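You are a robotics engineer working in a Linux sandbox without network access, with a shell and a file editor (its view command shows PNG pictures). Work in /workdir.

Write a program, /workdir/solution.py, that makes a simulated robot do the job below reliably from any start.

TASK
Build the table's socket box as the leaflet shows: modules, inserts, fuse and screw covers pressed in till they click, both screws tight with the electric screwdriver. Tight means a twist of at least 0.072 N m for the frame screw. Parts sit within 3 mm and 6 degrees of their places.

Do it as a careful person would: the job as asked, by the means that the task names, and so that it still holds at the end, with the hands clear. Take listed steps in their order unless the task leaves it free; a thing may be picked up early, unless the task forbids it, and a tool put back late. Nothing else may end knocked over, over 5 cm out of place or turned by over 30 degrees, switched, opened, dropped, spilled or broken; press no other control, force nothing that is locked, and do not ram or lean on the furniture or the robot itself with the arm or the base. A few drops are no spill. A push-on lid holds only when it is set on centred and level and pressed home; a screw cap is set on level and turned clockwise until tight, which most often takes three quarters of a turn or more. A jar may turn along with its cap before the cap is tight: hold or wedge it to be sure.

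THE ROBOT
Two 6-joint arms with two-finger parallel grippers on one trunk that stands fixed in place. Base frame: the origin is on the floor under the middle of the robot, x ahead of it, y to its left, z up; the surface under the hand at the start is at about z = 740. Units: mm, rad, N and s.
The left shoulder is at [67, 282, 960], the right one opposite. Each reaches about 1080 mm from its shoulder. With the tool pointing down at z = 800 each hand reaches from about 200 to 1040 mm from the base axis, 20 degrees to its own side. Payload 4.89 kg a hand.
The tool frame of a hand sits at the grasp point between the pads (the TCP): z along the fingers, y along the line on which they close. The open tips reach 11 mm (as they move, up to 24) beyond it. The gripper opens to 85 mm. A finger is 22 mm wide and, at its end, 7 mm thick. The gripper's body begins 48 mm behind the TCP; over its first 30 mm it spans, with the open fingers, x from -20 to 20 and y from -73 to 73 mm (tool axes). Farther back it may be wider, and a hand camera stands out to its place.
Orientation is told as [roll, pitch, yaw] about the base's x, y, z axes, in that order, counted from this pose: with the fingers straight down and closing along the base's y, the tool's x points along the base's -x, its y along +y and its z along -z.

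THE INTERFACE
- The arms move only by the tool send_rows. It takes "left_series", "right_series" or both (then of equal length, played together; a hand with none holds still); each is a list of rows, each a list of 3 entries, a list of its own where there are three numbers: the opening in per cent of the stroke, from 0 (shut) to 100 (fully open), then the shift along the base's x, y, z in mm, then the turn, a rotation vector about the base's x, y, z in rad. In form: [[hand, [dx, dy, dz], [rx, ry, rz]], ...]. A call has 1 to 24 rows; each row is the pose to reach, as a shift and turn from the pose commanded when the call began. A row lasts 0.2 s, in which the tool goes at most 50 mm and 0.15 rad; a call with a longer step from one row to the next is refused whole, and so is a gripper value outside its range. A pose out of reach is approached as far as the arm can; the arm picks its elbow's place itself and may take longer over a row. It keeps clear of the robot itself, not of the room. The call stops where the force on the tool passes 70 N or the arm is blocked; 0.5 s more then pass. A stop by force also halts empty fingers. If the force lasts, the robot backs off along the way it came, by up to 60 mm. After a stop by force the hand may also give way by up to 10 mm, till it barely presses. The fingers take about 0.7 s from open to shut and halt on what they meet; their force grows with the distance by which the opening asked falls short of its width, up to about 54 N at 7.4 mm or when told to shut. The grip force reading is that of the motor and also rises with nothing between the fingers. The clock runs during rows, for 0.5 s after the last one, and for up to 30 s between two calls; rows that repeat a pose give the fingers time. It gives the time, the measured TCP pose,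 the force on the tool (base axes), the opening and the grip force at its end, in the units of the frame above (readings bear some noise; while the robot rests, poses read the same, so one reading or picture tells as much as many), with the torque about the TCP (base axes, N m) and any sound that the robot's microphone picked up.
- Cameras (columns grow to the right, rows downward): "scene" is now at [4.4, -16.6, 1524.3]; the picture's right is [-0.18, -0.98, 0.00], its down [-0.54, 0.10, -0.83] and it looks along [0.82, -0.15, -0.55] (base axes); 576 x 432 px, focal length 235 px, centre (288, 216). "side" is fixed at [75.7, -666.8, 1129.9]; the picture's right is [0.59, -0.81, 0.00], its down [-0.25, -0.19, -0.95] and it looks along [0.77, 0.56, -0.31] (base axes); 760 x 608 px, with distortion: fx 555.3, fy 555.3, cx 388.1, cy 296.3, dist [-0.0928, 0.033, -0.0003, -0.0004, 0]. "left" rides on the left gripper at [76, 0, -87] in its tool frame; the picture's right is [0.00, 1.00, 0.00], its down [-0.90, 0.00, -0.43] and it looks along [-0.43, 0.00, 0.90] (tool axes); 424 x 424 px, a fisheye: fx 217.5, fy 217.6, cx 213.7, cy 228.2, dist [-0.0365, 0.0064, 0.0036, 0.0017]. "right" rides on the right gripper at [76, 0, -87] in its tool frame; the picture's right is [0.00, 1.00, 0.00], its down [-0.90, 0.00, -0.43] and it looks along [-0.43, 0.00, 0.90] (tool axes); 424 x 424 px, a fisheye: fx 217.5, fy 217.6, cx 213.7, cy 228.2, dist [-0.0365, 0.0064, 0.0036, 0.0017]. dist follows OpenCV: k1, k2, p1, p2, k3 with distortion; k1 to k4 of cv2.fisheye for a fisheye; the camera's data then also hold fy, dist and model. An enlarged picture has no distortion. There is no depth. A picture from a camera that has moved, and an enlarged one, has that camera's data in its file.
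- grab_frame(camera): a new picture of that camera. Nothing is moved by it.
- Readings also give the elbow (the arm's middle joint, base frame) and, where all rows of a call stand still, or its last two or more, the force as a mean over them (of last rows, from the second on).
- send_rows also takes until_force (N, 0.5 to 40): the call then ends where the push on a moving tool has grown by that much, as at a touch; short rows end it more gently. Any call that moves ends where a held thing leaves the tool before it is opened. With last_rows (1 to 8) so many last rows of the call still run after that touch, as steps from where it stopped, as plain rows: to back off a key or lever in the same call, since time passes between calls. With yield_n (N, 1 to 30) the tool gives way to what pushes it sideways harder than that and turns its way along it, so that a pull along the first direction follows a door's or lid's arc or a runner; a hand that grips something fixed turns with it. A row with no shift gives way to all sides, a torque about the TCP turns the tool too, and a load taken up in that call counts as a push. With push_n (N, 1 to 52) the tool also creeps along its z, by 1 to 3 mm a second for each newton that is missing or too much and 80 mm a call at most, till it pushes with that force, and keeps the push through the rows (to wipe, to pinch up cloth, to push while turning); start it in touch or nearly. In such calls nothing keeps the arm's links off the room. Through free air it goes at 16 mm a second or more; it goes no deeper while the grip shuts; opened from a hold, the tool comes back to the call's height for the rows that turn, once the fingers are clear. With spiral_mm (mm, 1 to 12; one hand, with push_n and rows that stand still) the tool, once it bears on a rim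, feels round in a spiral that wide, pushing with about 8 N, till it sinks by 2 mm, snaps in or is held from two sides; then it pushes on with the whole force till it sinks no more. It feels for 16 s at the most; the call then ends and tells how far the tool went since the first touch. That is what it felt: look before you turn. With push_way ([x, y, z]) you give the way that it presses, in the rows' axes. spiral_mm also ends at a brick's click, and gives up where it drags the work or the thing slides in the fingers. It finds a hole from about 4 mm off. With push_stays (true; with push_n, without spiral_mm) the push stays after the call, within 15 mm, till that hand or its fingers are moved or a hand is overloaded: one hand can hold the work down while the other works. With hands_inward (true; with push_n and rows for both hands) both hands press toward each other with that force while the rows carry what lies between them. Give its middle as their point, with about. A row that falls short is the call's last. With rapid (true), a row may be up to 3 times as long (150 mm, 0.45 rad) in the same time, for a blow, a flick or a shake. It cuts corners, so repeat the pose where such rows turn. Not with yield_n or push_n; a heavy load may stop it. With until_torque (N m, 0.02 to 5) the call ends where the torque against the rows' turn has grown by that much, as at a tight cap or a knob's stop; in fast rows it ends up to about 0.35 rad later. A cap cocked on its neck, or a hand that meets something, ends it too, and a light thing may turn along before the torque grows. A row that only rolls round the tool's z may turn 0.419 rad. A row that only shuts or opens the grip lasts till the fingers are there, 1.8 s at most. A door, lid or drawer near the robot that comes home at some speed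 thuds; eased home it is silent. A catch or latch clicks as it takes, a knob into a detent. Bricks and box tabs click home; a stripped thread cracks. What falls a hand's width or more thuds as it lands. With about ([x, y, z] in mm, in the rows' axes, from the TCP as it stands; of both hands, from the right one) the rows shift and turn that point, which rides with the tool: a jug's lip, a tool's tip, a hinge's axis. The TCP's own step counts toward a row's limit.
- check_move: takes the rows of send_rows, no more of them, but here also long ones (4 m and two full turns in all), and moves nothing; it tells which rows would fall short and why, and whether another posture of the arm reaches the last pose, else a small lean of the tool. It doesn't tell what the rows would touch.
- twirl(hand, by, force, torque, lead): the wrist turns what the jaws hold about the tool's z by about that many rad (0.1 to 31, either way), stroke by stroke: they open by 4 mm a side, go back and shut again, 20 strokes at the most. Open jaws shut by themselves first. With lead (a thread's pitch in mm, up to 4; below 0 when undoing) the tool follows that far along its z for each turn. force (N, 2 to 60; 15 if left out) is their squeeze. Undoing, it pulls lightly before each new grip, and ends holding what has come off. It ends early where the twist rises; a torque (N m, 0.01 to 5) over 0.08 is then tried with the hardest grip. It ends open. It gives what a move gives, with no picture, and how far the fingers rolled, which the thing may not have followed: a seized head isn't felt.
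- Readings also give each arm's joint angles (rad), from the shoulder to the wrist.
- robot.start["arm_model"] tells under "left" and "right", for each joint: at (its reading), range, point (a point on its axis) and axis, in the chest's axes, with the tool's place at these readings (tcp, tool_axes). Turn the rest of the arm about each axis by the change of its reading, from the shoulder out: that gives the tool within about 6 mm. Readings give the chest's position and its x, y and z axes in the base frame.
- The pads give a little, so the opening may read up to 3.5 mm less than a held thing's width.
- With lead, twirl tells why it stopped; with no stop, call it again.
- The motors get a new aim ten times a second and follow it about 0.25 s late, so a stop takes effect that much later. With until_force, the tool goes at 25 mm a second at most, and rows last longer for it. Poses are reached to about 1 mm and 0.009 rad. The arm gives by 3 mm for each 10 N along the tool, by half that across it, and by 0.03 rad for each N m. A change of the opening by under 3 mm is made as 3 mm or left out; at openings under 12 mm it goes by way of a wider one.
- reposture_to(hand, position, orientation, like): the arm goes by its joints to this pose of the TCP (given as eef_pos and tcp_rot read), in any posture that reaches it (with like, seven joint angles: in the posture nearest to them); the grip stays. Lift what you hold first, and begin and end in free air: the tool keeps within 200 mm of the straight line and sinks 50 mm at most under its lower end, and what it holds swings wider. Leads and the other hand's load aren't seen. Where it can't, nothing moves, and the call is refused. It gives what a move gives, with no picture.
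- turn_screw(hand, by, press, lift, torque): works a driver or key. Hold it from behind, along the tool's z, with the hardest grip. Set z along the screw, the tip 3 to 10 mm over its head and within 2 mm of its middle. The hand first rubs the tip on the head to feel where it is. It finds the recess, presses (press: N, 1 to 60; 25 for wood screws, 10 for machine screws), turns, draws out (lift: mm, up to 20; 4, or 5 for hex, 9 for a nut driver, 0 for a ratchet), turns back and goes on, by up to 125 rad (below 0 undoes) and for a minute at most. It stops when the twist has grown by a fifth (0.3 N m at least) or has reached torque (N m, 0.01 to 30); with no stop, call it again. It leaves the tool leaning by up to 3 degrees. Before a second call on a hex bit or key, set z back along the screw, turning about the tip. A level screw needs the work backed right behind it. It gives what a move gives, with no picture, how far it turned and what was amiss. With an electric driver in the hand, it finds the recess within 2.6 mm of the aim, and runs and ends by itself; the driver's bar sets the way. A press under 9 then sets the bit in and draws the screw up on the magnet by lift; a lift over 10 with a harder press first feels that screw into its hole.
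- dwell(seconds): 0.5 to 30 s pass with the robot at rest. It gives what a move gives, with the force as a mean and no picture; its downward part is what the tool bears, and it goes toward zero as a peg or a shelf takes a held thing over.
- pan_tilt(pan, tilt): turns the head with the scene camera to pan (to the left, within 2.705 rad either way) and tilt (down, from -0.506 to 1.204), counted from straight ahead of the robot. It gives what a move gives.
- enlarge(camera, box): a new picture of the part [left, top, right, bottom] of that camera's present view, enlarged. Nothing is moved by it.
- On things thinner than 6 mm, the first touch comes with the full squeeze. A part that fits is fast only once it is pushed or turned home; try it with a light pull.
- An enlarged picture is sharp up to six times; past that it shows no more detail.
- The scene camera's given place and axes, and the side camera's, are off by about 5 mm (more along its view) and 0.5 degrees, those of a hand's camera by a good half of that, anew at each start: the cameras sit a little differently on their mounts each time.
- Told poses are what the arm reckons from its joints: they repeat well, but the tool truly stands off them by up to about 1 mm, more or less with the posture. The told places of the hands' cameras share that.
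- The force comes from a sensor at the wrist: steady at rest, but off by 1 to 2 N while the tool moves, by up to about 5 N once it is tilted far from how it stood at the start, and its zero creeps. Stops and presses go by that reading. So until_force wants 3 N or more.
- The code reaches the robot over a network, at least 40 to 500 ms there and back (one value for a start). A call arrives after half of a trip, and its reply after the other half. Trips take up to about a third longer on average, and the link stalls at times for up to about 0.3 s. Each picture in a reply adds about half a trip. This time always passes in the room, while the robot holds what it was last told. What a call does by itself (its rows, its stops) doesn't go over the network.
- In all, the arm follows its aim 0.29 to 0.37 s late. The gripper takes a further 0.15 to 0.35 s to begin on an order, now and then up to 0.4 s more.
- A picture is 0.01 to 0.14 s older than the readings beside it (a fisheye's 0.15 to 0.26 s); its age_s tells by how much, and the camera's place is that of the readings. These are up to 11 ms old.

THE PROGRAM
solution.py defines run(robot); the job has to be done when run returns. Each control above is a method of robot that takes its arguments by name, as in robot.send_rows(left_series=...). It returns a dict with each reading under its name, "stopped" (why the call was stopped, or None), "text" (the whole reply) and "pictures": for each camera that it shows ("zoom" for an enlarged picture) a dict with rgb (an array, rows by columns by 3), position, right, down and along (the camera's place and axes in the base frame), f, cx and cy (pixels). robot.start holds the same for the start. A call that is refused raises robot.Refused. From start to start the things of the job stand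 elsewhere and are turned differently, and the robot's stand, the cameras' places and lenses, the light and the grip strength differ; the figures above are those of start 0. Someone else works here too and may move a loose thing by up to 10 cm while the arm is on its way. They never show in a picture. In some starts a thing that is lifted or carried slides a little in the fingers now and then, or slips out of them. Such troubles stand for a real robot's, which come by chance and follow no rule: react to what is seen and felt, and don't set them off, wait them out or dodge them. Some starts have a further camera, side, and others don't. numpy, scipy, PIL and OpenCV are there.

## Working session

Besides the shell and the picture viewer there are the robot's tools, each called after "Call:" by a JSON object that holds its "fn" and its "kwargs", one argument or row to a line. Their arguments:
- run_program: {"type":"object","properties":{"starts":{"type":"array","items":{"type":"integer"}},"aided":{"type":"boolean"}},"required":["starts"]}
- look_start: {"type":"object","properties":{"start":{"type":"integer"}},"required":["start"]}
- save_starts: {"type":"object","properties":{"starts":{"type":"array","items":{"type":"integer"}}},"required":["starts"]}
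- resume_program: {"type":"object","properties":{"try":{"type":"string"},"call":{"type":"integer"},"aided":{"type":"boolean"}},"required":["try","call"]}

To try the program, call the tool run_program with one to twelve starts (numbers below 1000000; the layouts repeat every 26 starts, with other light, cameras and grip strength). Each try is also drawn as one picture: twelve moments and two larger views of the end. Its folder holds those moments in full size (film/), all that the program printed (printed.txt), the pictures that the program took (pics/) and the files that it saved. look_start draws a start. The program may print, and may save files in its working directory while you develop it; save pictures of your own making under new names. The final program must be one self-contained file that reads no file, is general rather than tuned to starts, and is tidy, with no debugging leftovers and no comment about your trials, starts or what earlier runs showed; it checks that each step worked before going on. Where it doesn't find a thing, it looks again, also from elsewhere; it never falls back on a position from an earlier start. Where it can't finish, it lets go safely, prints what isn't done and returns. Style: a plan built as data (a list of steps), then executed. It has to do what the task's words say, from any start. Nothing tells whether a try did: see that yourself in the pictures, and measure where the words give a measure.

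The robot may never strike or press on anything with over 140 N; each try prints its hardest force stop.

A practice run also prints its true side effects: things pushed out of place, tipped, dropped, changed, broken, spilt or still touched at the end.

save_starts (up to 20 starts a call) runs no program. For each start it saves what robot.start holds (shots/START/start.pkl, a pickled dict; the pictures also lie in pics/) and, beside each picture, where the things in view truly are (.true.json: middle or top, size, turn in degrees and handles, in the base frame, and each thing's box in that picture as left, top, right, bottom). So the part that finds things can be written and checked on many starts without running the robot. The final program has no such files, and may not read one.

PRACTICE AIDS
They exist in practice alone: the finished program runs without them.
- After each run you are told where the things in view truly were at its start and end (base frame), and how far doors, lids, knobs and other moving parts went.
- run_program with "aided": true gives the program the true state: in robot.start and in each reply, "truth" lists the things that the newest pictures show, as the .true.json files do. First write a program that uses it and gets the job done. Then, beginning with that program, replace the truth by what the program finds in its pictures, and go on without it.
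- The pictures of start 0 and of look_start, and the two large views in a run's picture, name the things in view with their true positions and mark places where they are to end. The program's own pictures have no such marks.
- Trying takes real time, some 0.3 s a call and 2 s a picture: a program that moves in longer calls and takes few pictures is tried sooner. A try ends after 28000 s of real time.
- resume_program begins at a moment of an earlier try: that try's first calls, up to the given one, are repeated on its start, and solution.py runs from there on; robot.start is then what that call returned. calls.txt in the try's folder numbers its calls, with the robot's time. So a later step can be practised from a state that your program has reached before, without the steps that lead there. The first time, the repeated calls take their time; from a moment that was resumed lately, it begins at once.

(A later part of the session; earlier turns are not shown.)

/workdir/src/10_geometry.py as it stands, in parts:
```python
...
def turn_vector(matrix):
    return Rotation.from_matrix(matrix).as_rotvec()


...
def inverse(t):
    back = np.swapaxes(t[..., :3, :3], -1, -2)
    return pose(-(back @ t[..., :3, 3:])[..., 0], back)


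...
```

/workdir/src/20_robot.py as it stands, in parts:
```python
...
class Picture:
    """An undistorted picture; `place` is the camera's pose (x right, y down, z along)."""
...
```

Call:
{"fn": "run_program", "kwargs": {
  "starts": [0,1,2,3,4,8,10,14,17],
  "aided": true
}}

```text
start 0: the program ran to its end; ended at 56 s after 44 calls; force stops 0; side effects: none; picture: runs/012_start0/film.png
truly, at the start (base frame, mm): socket box housing middle [987.0, -77.0, 760.0], turned -95.0 degrees; power inlet middle [835.0, -59.0, 753.0], turned -32.0 degrees; cable grommet middle [756.0, -573.0, 753.0], turned 95.0 degrees; trim frame middle [739.0, -15.0, 745.0], turned 94.0 degrees; switch module middle [884.0, 390.0, 763.0], turned 163.0 degrees; mains module middle [977.0, 240.0, 762.0], turned -78.0 degrees; mains module middle [743.0, 226.0, 762.0], turned 15.0 degrees; charger module middle [861.0, 144.0, 762.0], turned -120.0 degrees; grey jack carrier middle [883.0, 301.0, 762.0], turned 140.0 degrees; beige jack carrier middle [831.0, 57.0, 762.0], turned -72.0 degrees; blue network insert middle [721.0, -269.0, 747.0], turned 81.0 degrees; yellow network insert middle [763.0, -361.0, 747.0], turned 108.0 degrees; purple video insert middle [852.0, -436.0, 747.0], turned -57.0 degrees; green audio insert middle [732.0, -472.0, 747.0], turned -11.0 degrees; fuse carrier middle [738.0, -308.0, 746.0], turned -164.0 degrees; frame screw middle [933.0, -551.0, 743.0], turned 106.0 degrees
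truly, at the end (base frame, mm): socket box housing middle [987.0, -77.0, 760.0], turned -95.0 degrees; power inlet middle [835.0, -59.0, 753.0], turned -32.0 degrees; cable grommet middle [756.0, -573.0, 753.0], turned 95.0 degrees; trim frame middle [739.0, -15.0, 745.0], turned 94.0 degrees; switch module middle [884.0, 390.0, 763.0], turned 163.0 degrees; mains module middle [977.0, 240.0, 762.0], turned -78.0 degrees; mains module middle [743.0, 226.0, 762.0], turned 15.0 degrees; charger module middle [861.0, 144.0, 762.0], turned -120.0 degrees; grey jack carrier middle [883.0, 301.0, 762.0], turned 140.0 degrees; beige jack carrier middle [831.0, 57.0, 762.0], turned -72.0 degrees; blue network insert middle [721.0, -269.0, 747.0], turned 81.0 degrees; yellow network insert middle [763.0, -361.0, 747.0], turned 108.0 degrees; purple video insert middle [852.0, -436.0, 747.0], turned -57.0 degrees; green audio insert middle [732.0, -472.0, 747.0], turned -11.0 degrees; fuse carrier middle [738.0, -308.0, 746.0], turned -164.0 degrees; frame screw middle [933.0, -551.0, 743.0], turned 106.0 degrees
right [[0.001, -0.903, -0.43, 76.0], [1.0, 0.001, -0.001, -0.2], [0.001, -0.43, 0.903, -86.3], [0.0, 0.0, 0.0, 1.0]]
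[ 76.17  -0.18 -86.11]
[ 76.34  -0.58 -86.25]
[ 75.93   0.22 -86.25]
85 85.1
30 29.9
0 0.0
left [[-0.0, -0.903, -0.431, 76.896], [1.0, 0.0, -0.001, 2.154], [0.001, -0.431, 0.903, -86.6], [0.0, 0.0, 0.0, 1.0]]
[ 76.64   2.39 -86.77]
[ 76.81   1.59 -86.91]
[ 77.06   1.4  -86.36]
85 85.1
30 29.7
0 0.0

start 1: the program ran to its end; ended at 55 s after 44 calls; force stops 0; side effects: none; picture: runs/012_start1/film.png
truly, at the start (base frame, mm): socket box housing middle [838.0, 114.0, 760.0], turned -73.0 degrees; power inlet middle [759.0, -202.0, 753.0], turned 50.0 degrees; cable grommet middle [769.0, -131.0, 753.0], turned 24.0 degrees; trim frame middle [709.0, 85.0, 745.0], turned -90.0 degrees; switch module middle [763.0, 510.0, 763.0], turned 108.0 degrees; mains module middle [659.0, 315.0, 762.0], turned 109.0 degrees; mains module middle [671.0, 445.0, 762.0], turned -25.0 degrees; charger module middle [996.0, 367.0, 762.0], turned -53.0 degrees; grey jack carrier middle [862.0, 379.0, 762.0], turned -30.0 degrees; beige jack carrier middle [767.0, 409.0, 762.0], turned 137.0 degrees; blue network insert middle [973.0, 6.0, 747.0], turned 124.0 degrees; yellow network insert middle [749.0, -269.0, 747.0], turned -126.0 degrees; purple video insert middle [723.0, -143.0, 747.0], turned -74.0 degrees; green audio insert middle [647.0, 62.0, 747.0], turned 107.0 degrees; fuse carrier middle [806.0, -379.0, 746.0], turned 56.0 degrees; frame screw middle [849.0, -93.0, 744.0], turned -140.0 degrees
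truly, at the end (base frame, mm): socket box housing middle [838.0, 114.0, 760.0], turned -73.0 degrees; power inlet middle [759.0, -202.0, 753.0], turned 50.0 degrees; cable grommet middle [769.0, -131.0, 753.0], turned 24.0 degrees; trim frame middle [709.0, 85.0, 745.0], turned -90.0 degrees; switch module middle [763.0, 510.0, 763.0], turned 108.0 degrees; mains module middle [659.0, 315.0, 762.0], turned 109.0 degrees; mains module middle [671.0, 445.0, 762.0], turned -25.0 degrees; charger module middle [996.0, 367.0, 762.0], turned -53.0 degrees; grey jack carrier middle [862.0, 379.0, 762.0], turned -30.0 degrees; beige jack carrier middle [767.0, 409.0, 762.0], turned 137.0 degrees; blue network insert middle [973.0, 6.0, 747.0], turned 124.0 degrees; yellow network insert middle [749.0, -269.0, 747.0], turned -126.0 degrees; purple video insert middle [723.0, -143.0, 747.0], turned -74.0 degrees; green audio insert middle [647.0, 62.0, 747.0], turned 107.0 degrees; fuse carrier middle [806.0, -379.0, 746.0], turned 56.0 degrees; frame screw middle [849.0, -93.0, 744.0], turned -140.0 degrees
right [[0.0, -0.903, -0.429, 76.2], [1.0, 0.001, -0.0, -0.4], [0.0, -0.429, 0.903, -86.6], [0.0, 0.0, 0.0, 1.0]]
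[ 7.655e+01 -4.000e-02 -8.674e+01]
[ 76.5   -0.14 -86.53]
[ 76.53  -0.24 -86.43]
85 85.3
30 29.7
0 0.0
left [[0.0, -0.903, -0.43, 75.1], [1.0, 0.001, -0.001, 0.5], [0.001, -0.43, 0.903, -86.7], [0.0, 0.0, 0.0, 1.0]]
[ 75.03   0.28 -86.65]
[ 75.01   0.53 -86.34]
[ 74.76   0.53 -86.48]
85 85.3
30 30.5
0 0.0

start 2: the program ran to its end; ended at 53 s after 44 calls; force stops 0; side effects: none; picture: runs/012_start2/film.png
truly, at the start (base frame, mm): socket box housing middle [809.0, -59.0, 760.0], turned -87.0 degrees; power inlet middle [946.0, -172.0, 753.0], turned 34.0 degrees; cable grommet middle [816.0, -545.0, 753.0], turned 95.0 degrees; trim frame middle [710.0, -100.0, 745.0], turned -90.0 degrees; switch module middle [726.0, 185.0, 763.0], turned -118.0 degrees; mains module middle [962.0, 56.0, 762.0], turned -17.0 degrees; mains module middle [793.0, 338.0, 762.0], turned 81.0 degrees; charger module middle [1004.0, 316.0, 762.0], turned -125.0 degrees; grey jack carrier middle [800.0, 234.0, 762.0], turned 92.0 degrees; beige jack carrier middle [952.0, -23.0, 762.0], turned -5.0 degrees; blue network insert middle [658.0, -595.0, 747.0], turned -86.0 degrees; yellow network insert middle [652.0, -146.0, 747.0], turned 46.0 degrees; purple video insert middle [653.0, -259.0, 747.0], turned 77.0 degrees; green audio insert middle [707.0, -419.0, 747.0], turned 54.0 degrees; fuse carrier middle [805.0, -494.0, 746.0], turned -163.0 degrees; frame screw middle [645.0, -45.0, 744.0], turned 137.0 degrees
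truly, at the end (base frame, mm): socket box housing middle [809.0, -59.0, 760.0], turned -87.0 degrees; power inlet middle [946.0, -172.0, 753.0], turned 34.0 degrees; cable grommet middle [816.0, -545.0, 753.0], turned 95.0 degrees; trim frame middle [710.0, -100.0, 745.0], turned -90.0 degrees; switch module middle [726.0, 185.0, 763.0], turned -118.0 degrees; mains module middle [962.0, 56.0, 762.0], turned -17.0 degrees; mains module middle [793.0, 338.0, 762.0], turned 81.0 degrees; charger module middle [1004.0, 316.0, 762.0], turned -125.0 degrees; grey jack carrier middle [800.0, 234.0, 762.0], turned 92.0 degrees; beige jack carrier middle [952.0, -23.0, 762.0], turned -5.0 degrees; blue network insert middle [658.0, -595.0, 747.0], turned -86.0 degrees; yellow network insert middle [652.0, -146.0, 747.0], turned 46.0 degrees; purple video insert middle [653.0, -259.0, 747.0], turned 77.0 degrees; green audio insert middle [707.0, -419.0, 747.0], turned 54.0 degrees; fuse carrier middle [805.0, -494.0, 746.0], turned -163.0 degrees; frame screw middle [645.0, -45.0, 744.0], turned 137.0 degrees
right [[-0.0, -0.902, -0.431, 76.0], [1.0, -0.0, -0.0, 0.252], [-0.0, -0.431, 0.902, -86.6], [0.0, 0.0, 0.0, 1.0]]
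[ 76.08   0.46 -86.31]
[ 7.627e+01  6.000e-02 -8.636e+01]
[ 76.34   0.36 -86.07]
85 85.1
30 30.0
0 0.0
left [[0.001, -0.903, -0.43, 78.399], [1.0, 0.001, 0.0, -0.357], [0.0, -0.43, 0.903, -86.4], [0.0, 0.0, 0.0, 1.0]]
[ 78.3   -0.46 -87.19]
[ 78.42  -0.26 -87.11]
[ 78.22  -0.17 -87.06]
85 85.1
30 29.7
0 0.0

start 3: the program ran to its end; ended at 61 s after 44 calls; force stops 0; side effects: none; picture: runs/012_start3/film.png
truly, at the start (base frame, mm): socket box housing middle [865.0, 67.0, 760.0], turned 86.0 degrees; power inlet middle [690.0, -316.0, 753.0], turned 99.0 degrees; cable grommet middle [985.0, 26.0, 753.0], turned 126.0 degrees; trim frame middle [715.0, 81.0, 745.0], turned -88.0 degrees; switch module middle [811.0, 404.0, 763.0], turned -111.0 degrees; mains module middle [670.0, 369.0, 762.0], turned 57.0 degrees; mains module middle [774.0, 576.0, 762.0], turned 11.0 degrees; charger module middle [826.0, 322.0, 762.0], turned 136.0 degrees; grey jack carrier middle [953.0, 323.0, 762.0], turned 33.0 degrees; beige jack carrier middle [1043.0, 446.0, 762.0], turned -47.0 degrees; blue network insert middle [929.0, -354.0, 747.0], turned 39.0 degrees; yellow network insert middle [933.0, -297.0, 747.0], turned 155.0 degrees; purple video insert middle [732.0, -137.0, 747.0], turned 151.0 degrees; green audio insert middle [787.0, -41.0, 747.0], turned 177.0 degrees; fuse carrier middle [652.0, -88.0, 746.0], turned -141.0 degrees; frame screw middle [957.0, -16.0, 744.0], turned -31.0 degrees
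truly, at the end (base frame, mm): socket box housing middle [865.0, 67.0, 760.0], turned 86.0 degrees; power inlet middle [690.0, -316.0, 753.0], turned 99.0 degrees; cable grommet middle [985.0, 26.0, 753.0], turned 126.0 degrees; trim frame middle [715.0, 81.0, 745.0], turned -88.0 degrees; switch module middle [811.0, 404.0, 763.0], turned -111.0 degrees; mains module middle [670.0, 369.0, 762.0], turned 57.0 degrees; mains module middle [774.0, 576.0, 762.0], turned 11.0 degrees; charger module middle [826.0, 322.0, 762.0], turned 136.0 degrees; grey jack carrier middle [953.0, 323.0, 762.0], turned 33.0 degrees; beige jack carrier middle [1043.0, 446.0, 762.0], turned -47.0 degrees; blue network insert middle [929.0, -354.0, 747.0], turned 39.0 degrees; yellow network insert middle [933.0, -297.0, 747.0], turned 155.0 degrees; purple video insert middle [732.0, -137.0, 747.0], turned 151.0 degrees; green audio insert middle [787.0, -41.0, 747.0], turned 177.0 degrees; fuse carrier middle [652.0, -88.0, 746.0], turned -141.0 degrees; frame screw middle [957.0, -16.0, 744.0], turned -31.0 degrees
right [[-0.001, -0.903, -0.43, 76.5], [1.0, -0.001, -0.002, -0.1], [0.001, -0.43, 0.903, -86.5], [0.0, 0.0, 0.0, 1.0]]
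[ 76.82  -0.14 -86.62]
[ 76.65  -0.2  -86.88]
[ 7.689e+01  5.000e-02 -8.632e+01]
85 85.3
30 29.9
0 0.0
left [[0.0, -0.903, -0.43, 75.1], [1.0, 0.001, -0.001, -0.5], [0.001, -0.43, 0.903, -86.7], [0.0, 0.0, 0.0, 1.0]]
[ 75.36  -0.45 -86.25]
[ 75.29  -0.55 -86.13]
[ 75.    -0.25 -86.47]
85 85.3
30 29.9
0 0.0

start 4: the program ran to its end; ended at 62 s after 44 calls; force stops 0; side effects: none; picture: runs/012_start4/film.png
truly, at the start (base frame, mm): socket box housing middle [831.0, -35.0, 760.0], turned -89.0 degrees; power inlet middle [713.0, -422.0, 753.0], turned 106.0 degrees; cable grommet middle [1006.0, -28.0, 753.0], turned -12.0 degrees; trim frame middle [702.0, 71.0, 745.0], turned -82.0 degrees; switch module middle [950.0, 147.0, 763.0], turned -178.0 degrees; mains module middle [775.0, 350.0, 762.0], turned 153.0 degrees; mains module middle [906.0, 387.0, 762.0], turned -160.0 degrees; charger module middle [986.0, 373.0, 762.0], turned -88.0 degrees; grey jack carrier middle [857.0, 206.0, 762.0], turned 28.0 degrees; beige jack carrier middle [969.0, 241.0, 762.0], turned -8.0 degrees; blue network insert middle [734.0, -493.0, 747.0], turned 10.0 degrees; yellow network insert middle [664.0, -450.0, 747.0], turned 174.0 degrees; purple video insert middle [888.0, -422.0, 747.0], turned 175.0 degrees; green audio insert middle [767.0, -425.0, 747.0], turned -169.0 degrees; fuse carrier middle [652.0, -293.0, 746.0], turned 151.0 degrees; frame screw middle [897.0, -124.0, 744.0], turned 178.0 degrees
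truly, at the end (base frame, mm): socket box housing middle [831.0, -35.0, 760.0], turned -89.0 degrees; power inlet middle [713.0, -422.0, 753.0], turned 106.0 degrees; cable grommet middle [1006.0, -28.0, 753.0], turned -12.0 degrees; trim frame middle [702.0, 71.0, 745.0], turned -82.0 degrees; switch module middle [950.0, 147.0, 763.0], turned -178.0 degrees; mains module middle [775.0, 350.0, 762.0], turned 153.0 degrees; mains module middle [906.0, 387.0, 762.0], turned -160.0 degrees; charger module middle [986.0, 373.0, 762.0], turned -88.0 degrees; grey jack carrier middle [857.0, 206.0, 762.0], turned 28.0 degrees; beige jack carrier middle [969.0, 241.0, 762.0], turned -8.0 degrees; blue network insert middle [734.0, -493.0, 747.0], turned 10.0 degrees; yellow network insert middle [664.0, -450.0, 747.0], turned 174.0 degrees; purple video insert middle [888.0, -422.0, 747.0], turned 175.0 degrees; green audio insert middle [767.0, -425.0, 747.0], turned -169.0 degrees; fuse carrier middle [652.0, -293.0, 746.0], turned 151.0 degrees; frame screw middle [897.0, -124.0, 744.0], turned 178.0 degrees
right [[-0.001, -0.903, -0.43, 76.1], [1.0, -0.001, 0.0, -0.5], [-0.001, -0.43, 0.903, -86.5], [0.0, 0.0, 0.0, 1.0]]
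[ 75.92  -0.52 -86.38]
[ 76.31  -0.41 -86.48]
[ 76.36  -0.61 -86.7 ]
85 85.2
30 29.4
0 0.0
left [[-0.002, -0.903, -0.43, 74.898], [1.0, -0.002, -0.001, 1.25], [-0.0, -0.43, 0.903, -86.7], [0.0, 0.0, 0.0, 1.0]]
[ 74.93   0.85 -86.53]
[ 74.86   1.15 -86.  ]
[ 74.64   1.15 -86.46]
85 85.2
30 29.4
0 0.0

start 8: the program ran to its end; ended at 59 s after 44 calls; force stops 0; side effects: none; picture: runs/012_start8/film.png
truly, at the start (base frame, mm): socket box housing middle [782.0, 17.0, 760.0], turned 78.0 degrees; power inlet middle [735.0, -316.0, 753.0], turned 14.0 degrees; cable grommet middle [910.0, -397.0, 753.0], turned -100.0 degrees; trim frame middle [655.0, 40.0, 745.0], turned -85.0 degrees; switch module middle [852.0, 258.0, 763.0], turned -145.0 degrees; mains module middle [693.0, 500.0, 762.0], turned 21.0 degrees; mains module middle [870.0, 498.0, 762.0], turned 80.0 degrees; charger module middle [799.0, 396.0, 762.0], turned 11.0 degrees; grey jack carrier middle [925.0, 311.0, 762.0], turned -89.0 degrees; beige jack carrier middle [748.0, 273.0, 762.0], turned -45.0 degrees; blue network insert middle [886.0, -103.0, 747.0], turned -162.0 degrees; yellow network insert middle [760.0, -422.0, 747.0], turned 97.0 degrees; purple video insert middle [674.0, -425.0, 747.0], turned -173.0 degrees; green audio insert middle [769.0, -265.0, 747.0], turned 12.0 degrees; fuse carrier middle [977.0, -184.0, 746.0], turned -165.0 degrees; screw cover middle [758.0, -218.0, 745.0], turned -6.0 degrees
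truly, at the end (base frame, mm): socket box housing middle [782.0, 17.0, 760.0], turned 78.0 degrees; power inlet middle [735.0, -316.0, 753.0], turned 14.0 degrees; cable grommet middle [910.0, -397.0, 753.0], turned -100.0 degrees; trim frame middle [655.0, 40.0, 745.0], turned -85.0 degrees; switch module middle [852.0, 258.0, 763.0], turned -145.0 degrees; mains module middle [693.0, 500.0, 762.0], turned 21.0 degrees; mains module middle [870.0, 498.0, 762.0], turned 80.0 degrees; charger module middle [799.0, 396.0, 762.0], turned 11.0 degrees; grey jack carrier middle [925.0, 311.0, 762.0], turned -89.0 degrees; beige jack carrier middle [748.0, 273.0, 762.0], turned -45.0 degrees; blue network insert middle [886.0, -103.0, 747.0], turned -162.0 degrees; yellow network insert middle [760.0, -422.0, 747.0], turned 97.0 degrees; purple video insert middle [674.0, -425.0, 747.0], turned -173.0 degrees; green audio insert middle [769.0, -265.0, 747.0], turned 12.0 degrees; fuse carrier middle [977.0, -184.0, 746.0], turned -165.0 degrees; screw cover middle [758.0, -218.0, 745.0], turned -6.0 degrees
right [[0.0, -0.903, -0.43, 76.5], [1.0, 0.0, -0.0, -0.4], [0.0, -0.43, 0.903, -86.5], [0.0, 0.0, 0.0, 1.0]]
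[ 76.65  -0.42 -86.77]
[ 76.52  -0.82 -86.43]
[ 76.57  -0.14 -86.65]
85 85.2
30 30.0
0 0.0
left [[-0.0, -0.903, -0.43, 74.7], [1.0, 0.0, -0.0, 0.9], [0.0, -0.43, 0.903, -86.6], [0.0, 0.0, 0.0, 1.0]]
[ 74.79   0.39 -86.38]
[ 75.01   0.78 -86.33]
[ 74.67   0.73 -86.46]
85 85.2
30 30.4
0 0.0

start 10: the program ran to its end; ended at 56 s after 44 calls; force stops 0; side effects: none; picture: runs/012_start10/film.png
truly, at the start (base frame, mm): socket box housing middle [868.0, -61.0, 760.0], turned -107.0 degrees; power inlet middle [677.0, -366.0, 753.0], turned 74.0 degrees; cable grommet middle [765.0, -387.0, 753.0], turned -14.0 degrees; trim frame middle [710.0, -50.0, 745.0], turned -90.0 degrees; switch module middle [676.0, 417.0, 763.0], turned 154.0 degrees; mains module middle [797.0, 247.0, 762.0], turned 100.0 degrees; mains module middle [840.0, 403.0, 762.0], turned -117.0 degrees; charger module middle [876.0, 285.0, 762.0], turned 56.0 degrees; grey jack carrier middle [678.0, 284.0, 762.0], turned 29.0 degrees; beige jack carrier middle [823.0, 168.0, 762.0], turned -112.0 degrees; blue network insert middle [756.0, -457.0, 747.0], turned 135.0 degrees; yellow network insert middle [764.0, -91.0, 747.0], turned 80.0 degrees; purple video insert middle [688.0, -295.0, 747.0], turned -53.0 degrees; green audio insert middle [681.0, -463.0, 747.0], turned 9.0 degrees; fuse carrier middle [862.0, -438.0, 746.0], turned 128.0 degrees; frame screw middle [722.0, -353.0, 744.0], turned 41.0 degrees
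truly, at the end (base frame, mm): socket box housing middle [868.0, -61.0, 760.0], turned -107.0 degrees; power inlet middle [677.0, -366.0, 753.0], turned 74.0 degrees; cable grommet middle [765.0, -387.0, 753.0], turned -14.0 degrees; trim frame middle [710.0, -50.0, 745.0], turned -90.0 degrees; switch module middle [676.0, 417.0, 763.0], turned 154.0 degrees; mains module middle [797.0, 247.0, 762.0], turned 100.0 degrees; mains module middle [840.0, 403.0, 762.0], turned -117.0 degrees; charger module middle [876.0, 285.0, 762.0], turned 56.0 degrees; grey jack carrier middle [678.0, 284.0, 762.0], turned 29.0 degrees; beige jack carrier middle [823.0, 168.0, 762.0], turned -112.0 degrees; blue network insert middle [756.0, -457.0, 747.0], turned 135.0 degrees; yellow network insert middle [764.0, -91.0, 747.0], turned 80.0 degrees; purple video insert middle [688.0, -295.0, 747.0], turned -53.0 degrees; green audio insert middle [681.0, -463.0, 747.0], turned 9.0 degrees; fuse carrier middle [862.0, -438.0, 746.0], turned 128.0 degrees; frame screw middle [722.0, -353.0, 744.0], turned 41.0 degrees
right [[0.0, -0.903, -0.43, 76.5], [1.0, -0.0, 0.001, -0.3], [-0.001, -0.43, 0.903, -86.6], [0.0, 0.0, 0.0, 1.0]]
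[ 76.65  -0.61 -86.66]
[ 76.33  -0.31 -86.68]
[ 76.26  -0.51 -86.56]
85 85.1
30 29.6
0 0.0
left [[0.002, -0.903, -0.429, 74.727], [1.0, 0.001, 0.001, 0.2], [0.0, -0.429, 0.903, -86.55], [0.0, 0.0, 0.0, 1.0]]
[ 74.91   0.68 -86.32]
[ 75.2    0.5  -86.09]
[ 75.35   0.53 -86.33]
85 85.1
30 30.0
0 0.0

start 14: the program ran to its end; ended at 52 s after 44 calls; force stops 0; side effects: none; picture: runs/012_start14/film.png
truly, at the start (base frame, mm): socket box housing middle [815.0, -22.0, 760.0], turned 91.0 degrees; power inlet middle [648.0, -281.0, 753.0], turned -176.0 degrees; cable grommet middle [643.0, -394.0, 753.0], turned 153.0 degrees; trim frame middle [731.0, -16.0, 745.0], turned -89.0 degrees; switch module middle [939.0, 121.0, 763.0], turned 86.0 degrees; mains module middle [782.0, 239.0, 762.0], turned 102.0 degrees; mains module middle [878.0, 367.0, 762.0], turned 45.0 degrees; charger module middle [712.0, 442.0, 762.0], turned -115.0 degrees; grey jack carrier middle [853.0, 267.0, 762.0], turned 21.0 degrees; beige jack carrier middle [765.0, 366.0, 762.0], turned -110.0 degrees; blue network insert middle [901.0, -424.0, 747.0], turned 54.0 degrees; yellow network insert middle [879.0, 52.0, 747.0], turned -144.0 degrees; purple video insert middle [948.0, -77.0, 747.0], turned -130.0 degrees; green audio insert middle [880.0, -102.0, 747.0], turned -132.0 degrees; fuse carrier middle [651.0, -158.0, 746.0], turned 29.0 degrees; frame screw middle [642.0, -117.0, 743.0], turned -145.0 degrees
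truly, at the end (base frame, mm): socket box housing middle [815.0, -22.0, 760.0], turned 91.0 degrees; power inlet middle [648.0, -281.0, 753.0], turned -176.0 degrees; cable grommet middle [643.0, -394.0, 753.0], turned 153.0 degrees; trim frame middle [731.0, -16.0, 745.0], turned -89.0 degrees; switch module middle [939.0, 121.0, 763.0], turned 86.0 degrees; mains module middle [782.0, 239.0, 762.0], turned 102.0 degrees; mains module middle [878.0, 367.0, 762.0], turned 45.0 degrees; charger module middle [712.0, 442.0, 762.0], turned -115.0 degrees; grey jack carrier middle [853.0, 267.0, 762.0], turned 21.0 degrees; beige jack carrier middle [765.0, 366.0, 762.0], turned -110.0 degrees; blue network insert middle [901.0, -424.0, 747.0], turned 54.0 degrees; yellow network insert middle [879.0, 52.0, 747.0], turned -144.0 degrees; purple video insert middle [948.0, -77.0, 747.0], turned -130.0 degrees; green audio insert middle [880.0, -102.0, 747.0], turned -132.0 degrees; fuse carrier middle [651.0, -158.0, 746.0], turned 29.0 degrees; frame screw middle [642.0, -117.0, 743.0], turned -145.0 degrees
right [[0.002, -0.902, -0.431, 76.8], [1.0, 0.002, 0.0, -0.8], [0.001, -0.431, 0.902, -86.4], [0.0, 0.0, 0.0, 1.0]]
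[ 76.77  -0.36 -86.59]
[ 76.81  -0.73 -86.39]
[ 76.62  -0.43 -86.75]
85 85.2
30 30.0
0 0.0
left [[0.002, -0.902, -0.431, 74.7], [1.0, 0.002, 0.0, 0.3], [0.001, -0.431, 0.902, -86.8], [0.0, 0.0, 0.0, 1.0]]
[ 74.93   0.3  -86.23]
[ 74.49   0.5  -86.21]
[ 74.56   0.2  -86.33]
85 85.2
30 30.4
0 0.0

start 17: the program ran to its end; ended at 63 s after 44 calls; force stops 0; side effects: none; picture: runs/012_start17/film.png
truly, at the start (base frame, mm): socket box housing middle [830.0, 100.0, 760.0], turned -90.0 degrees; power inlet middle [697.0, -154.0, 753.0], turned -53.0 degrees; cable grommet middle [970.0, 19.0, 753.0], turned 56.0 degrees; trim frame middle [712.0, 193.0, 745.0], turned -104.0 degrees; switch module middle [787.0, 443.0, 763.0], turned 17.0 degrees; mains module middle [949.0, 516.0, 762.0], turned -19.0 degrees; mains module middle [678.0, 517.0, 762.0], turned -98.0 degrees; charger module middle [963.0, 143.0, 762.0], turned -160.0 degrees; grey jack carrier middle [917.0, 367.0, 762.0], turned -40.0 degrees; beige jack carrier middle [939.0, 282.0, 762.0], turned -114.0 degrees; blue network insert middle [757.0, -318.0, 747.0], turned 149.0 degrees; yellow network insert middle [969.0, -296.0, 747.0], turned 165.0 degrees; purple video insert middle [716.0, -56.0, 747.0], turned -87.0 degrees; green audio insert middle [724.0, -270.0, 747.0], turned 54.0 degrees; fuse carrier middle [632.0, -259.0, 746.0], turned 81.0 degrees; frame screw middle [998.0, 58.0, 743.0], turned -46.0 degrees
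truly, at the end (base frame, mm): socket box housing middle [830.0, 100.0, 760.0], turned -90.0 degrees; power inlet middle [697.0, -154.0, 753.0], turned -53.0 degrees; cable grommet middle [970.0, 19.0, 753.0], turned 56.0 degrees; trim frame middle [712.0, 193.0, 745.0], turned -104.0 degrees; switch module middle [787.0, 443.0, 763.0], turned 17.0 degrees; mains module middle [949.0, 516.0, 762.0], turned -19.0 degrees; mains module middle [678.0, 517.0, 762.0], turned -98.0 degrees; charger module middle [963.0, 143.0, 762.0], turned -160.0 degrees; grey jack carrier middle [917.0, 367.0, 762.0], turned -40.0 degrees; beige jack carrier middle [939.0, 282.0, 762.0], turned -114.0 degrees; blue network insert middle [757.0, -318.0, 747.0], turned 149.0 degrees; yellow network insert middle [969.0, -296.0, 747.0], turned 165.0 degrees; purple video insert middle [716.0, -56.0, 747.0], turned -87.0 degrees; green audio insert middle [724.0, -270.0, 747.0], turned 54.0 degrees; fuse carrier middle [632.0, -259.0, 746.0], turned 81.0 degrees; frame screw middle [998.0, 58.0, 743.0], turned -46.0 degrees
right [[0.001, -0.903, -0.43, 75.9], [1.0, 0.001, 0.0, -0.1], [0.0, -0.43, 0.903, -86.5], [0.0, 0.0, 0.0, 1.0]]
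[ 75.92  -0.72 -86.26]
[ 76.18  -0.21 -86.44]
[ 76.11  -0.1  -86.31]
85 85.3
30 30.2
0 0.0
left [[-0.0, -0.903, -0.43, 77.098], [1.0, -0.0, -0.001, 1.977], [0.001, -0.43, 0.903, -86.7], [0.0, 0.0, 0.0, 1.0]]
[ 77.22   2.08 -86.59]
[ 76.83   2.29 -86.9 ]
[ 76.95   2.19 -86.83]
85 85.3
30 29.9
0 0.0
```

```bash
cd /workdir; cat > dev/lib.py <<'E'
import glob,pickle,sys,json,os,time
exec('\n'.join(open(f).read() for f in sorted(glob.glob('/workdir/src/*.py'))))
np.set_printoptions(suppress=True,precision=2,linewidth=170)
def pic(d): return Picture(d['rgb'],d['place'],d['f'],d['centre'],d['tool'],d['opening'])
def load(folder):
    d=pickle.load(open(folder+'/data.pkl','rb'))
    return [pic(p) for p in d['survey']],{s:[pic(p) for p in v] for s,v in d['fingers'].items()}
def sheet(ims,cols,out='/workdir/pics/m.png',size=None,rot=False,labels=None):
    ims=[np.ascontiguousarray(i[::-1,::-1] if rot else i) for i in ims]
    if size: ims=[cv2.resize(i,(size,int(size*i.shape[0]/i.shape[1])),interpolation=cv2.INTER_AREA if size<i.shape[1] else cv2.INTER_CUBIC) for i in ims]
    H=max(i.shape[0] for i in ims);W=max(i.shape[1] for i in ims)
    M=np.zeros(((len(ims)+cols-1)//cols*H,cols*W,3),np.uint8)
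    for k,im in enumerate(ims):
        if labels: im=im.copy(); cv2.putText(im,str(labels[k]),(3,12),0,0.4,(255,255,0),1)
        M[k//cols*H:k//cols*H+im.shape[0],k%cols*W:k%cols*W+im.shape[1]]=im
    cv2.imwrite(out,M[:,:,::-1])
def truths(s):
    T={}
    for f in glob.glob(f'/workdir/shots/{s}/pics/*.true.json'):
        for t in json.load(open(f))['things']: T[(t['name'],tuple(t['centre']))]=t
    return list(T.values())
E
cat > dev/t5.py <<'E'
exec(open('/workdir/dev/lib.py').read())
S,F=load('runs/012_start3')
for p in S[:6]+F['right']:
    m=inverse(p.tool)@p.place
    print(m[:3,3],turn_vector(m[:3,:3]@np.stack([Y,[-0.9028,0,-0.43],[-0.43,0,0.9028]],1).T)*1000,p.place[:3,3],p.f,p.centre)
sheet([S[i].rgb for i in (7,9,11,5,3,1,6,8,10,4,2,0)],6,size=300,rot=True)
E
python3 dev/t5.py; cat runs/012_start3/pics/004_zoom.json | head -c 600; head -20 runs/012_start3/calls.txt
```

```text
[ 76.82  -0.04 -86.62] [ 1.84 -0.86  1.22] [ 734.6 -520.2 1100.2] 98.9 [211.3 211.3]
[ 76.82  -0.14 -86.62] [ 1.84 -0.92  1.22] [ 734.6 -520.3 1100.2] 491.4 [213.4 293.1]
[ 76.67  -0.2  -86.79] [ 0.71 -1.2   1.07] [ 734.3 -312.1 1100.3] 98.9 [211.3 211.3]
[ 76.65  -0.2  -86.88] [ 0.66 -1.27  1.08] [ 734.3 -312.1 1100.4] 488.0 [211.9 292.5]
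[ 76.8    0.05 -86.3 ] [ 1.56 -1.46  0.81] [ 734.9 -104.8 1100. ] 98.9 [211.3 211.3]
[ 76.89   0.05 -86.32] [ 1.51 -1.5   0.83] [ 734.8 -104.8 1100. ] 491.4 [213.4 293.1]
[ 76.8    0.05 -86.6 ] [ 0.79 -1.52  1.01] [ 683.  -479.9  986.4] 286.7 [211.9  79. ]
[ 76.8    0.05 -86.6 ] [ 0.76 -1.52  1.11] [ 683.  -479.9  986.4] 662.9 [210.1  47.9]
[ 76.63   0.05 -86.75] [0.76 0.48 1.11] [ 683.  -479.9  986.4] 1037.8 [209.7 -23.7]
1 2.6 s send_rows
2 5.1 s send_rows
3 8.4 s send_rows
4 8.6 s enlarge
5 8.9 s enlarge
6 11.4 s send_rows
7 11.6 s enlarge
8 11.9 s enlarge
9 14.5 s send_rows
10 14.7 s enlarge
11 15.0 s enlarge
12 18.5 s send_rows
13 19.6 s send_rows
14 20.9 s send_rows
15 21.1 s enlarge
16 23.0 s send_rows
17 24.3 s send_rows
18 24.5 s enlarge
19 26.3 s send_rows
20 27.6 s send_rowscat: runs/012_start3/pics/004_zoom.json: No such file or directory
```

View /workdir/pics/m.png

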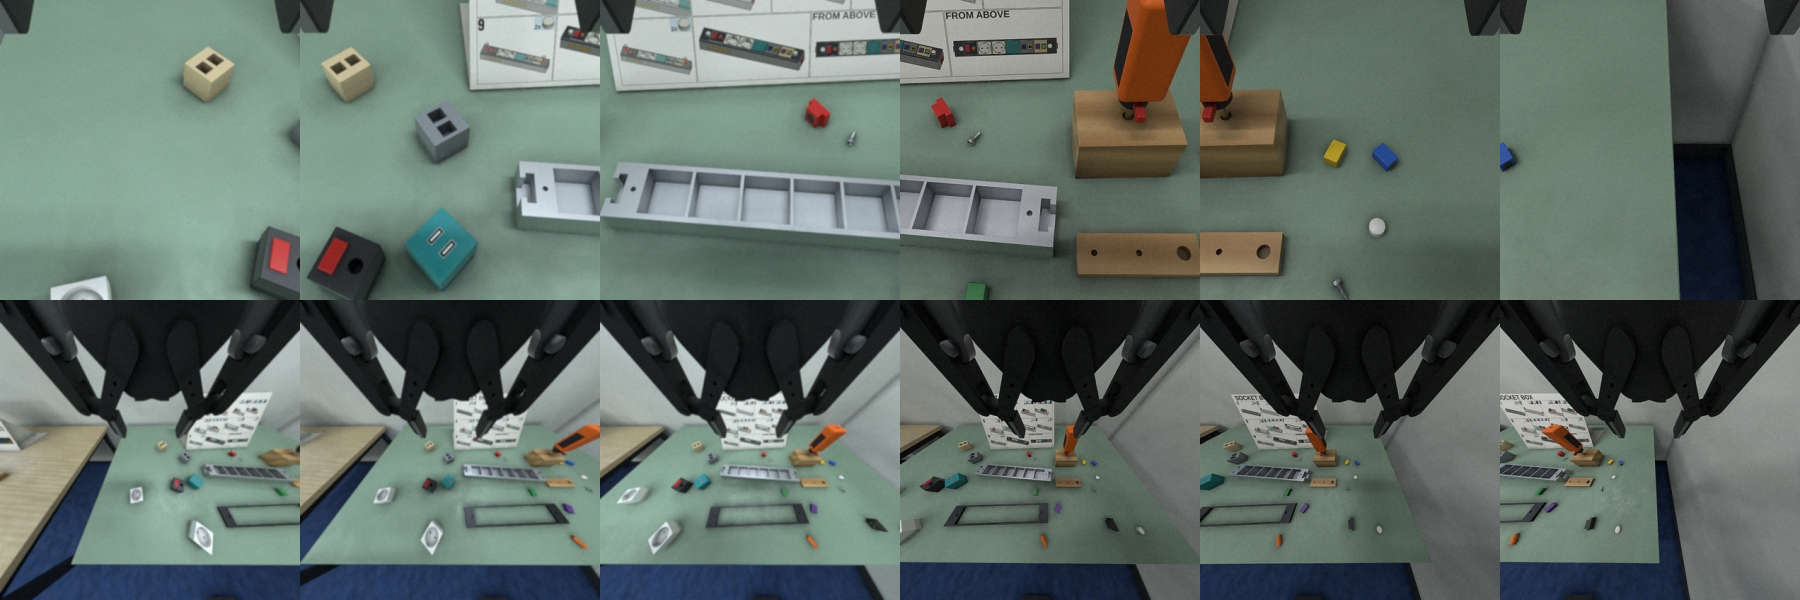

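```bash
cd /workdir; cat > dev/t5.py <<'E'
exec(open('/workdir/dev/lib.py').read())
ims=[]
for s,side in ((3,'right'),(10,'left')):
    S,F=load(f'runs/012_start{s}')
    ims+=[(255*(p.rgb/255.)**0.6).astype('u1') for p in F[side]]
    for p in F[side]: print(p.place[:3].ravel().round(4).tolist())
sheet(ims,3,size=560,rot=True)
E
python3 dev/t5.py
```

```text
[0.003, 0.9022, 0.4314, 683.0, 1.0, -0.0024, -0.002, -479.9, -0.0008, 0.4314, -0.9022, 986.4]
[0.0031, 0.9022, 0.4314, 683.0, 1.0, -0.0025, -0.002, -479.9, -0.0008, 0.4314, -0.9022, 986.4]
[0.0031, 0.9022, 0.4314, 683.0, 1.0, -0.0025, -0.002, -479.9, -0.0008, 0.4314, -0.9022, 986.4]
[-0.0016, 0.9024, 0.431, 684.6, 1.0, 0.0012, 0.0014, 480.0, 0.0007, 0.431, -0.9024, 986.2]
[-0.0016, 0.9023, 0.4311, 684.7, 1.0, 0.0012, 0.0013, 480.0, 0.0007, 0.4311, -0.9023, 986.3]
[-0.0017, 0.9023, 0.4311, 684.7, 1.0, 0.0012, 0.0014, 480.0, 0.0007, 0.4311, -0.9023, 986.3]
```

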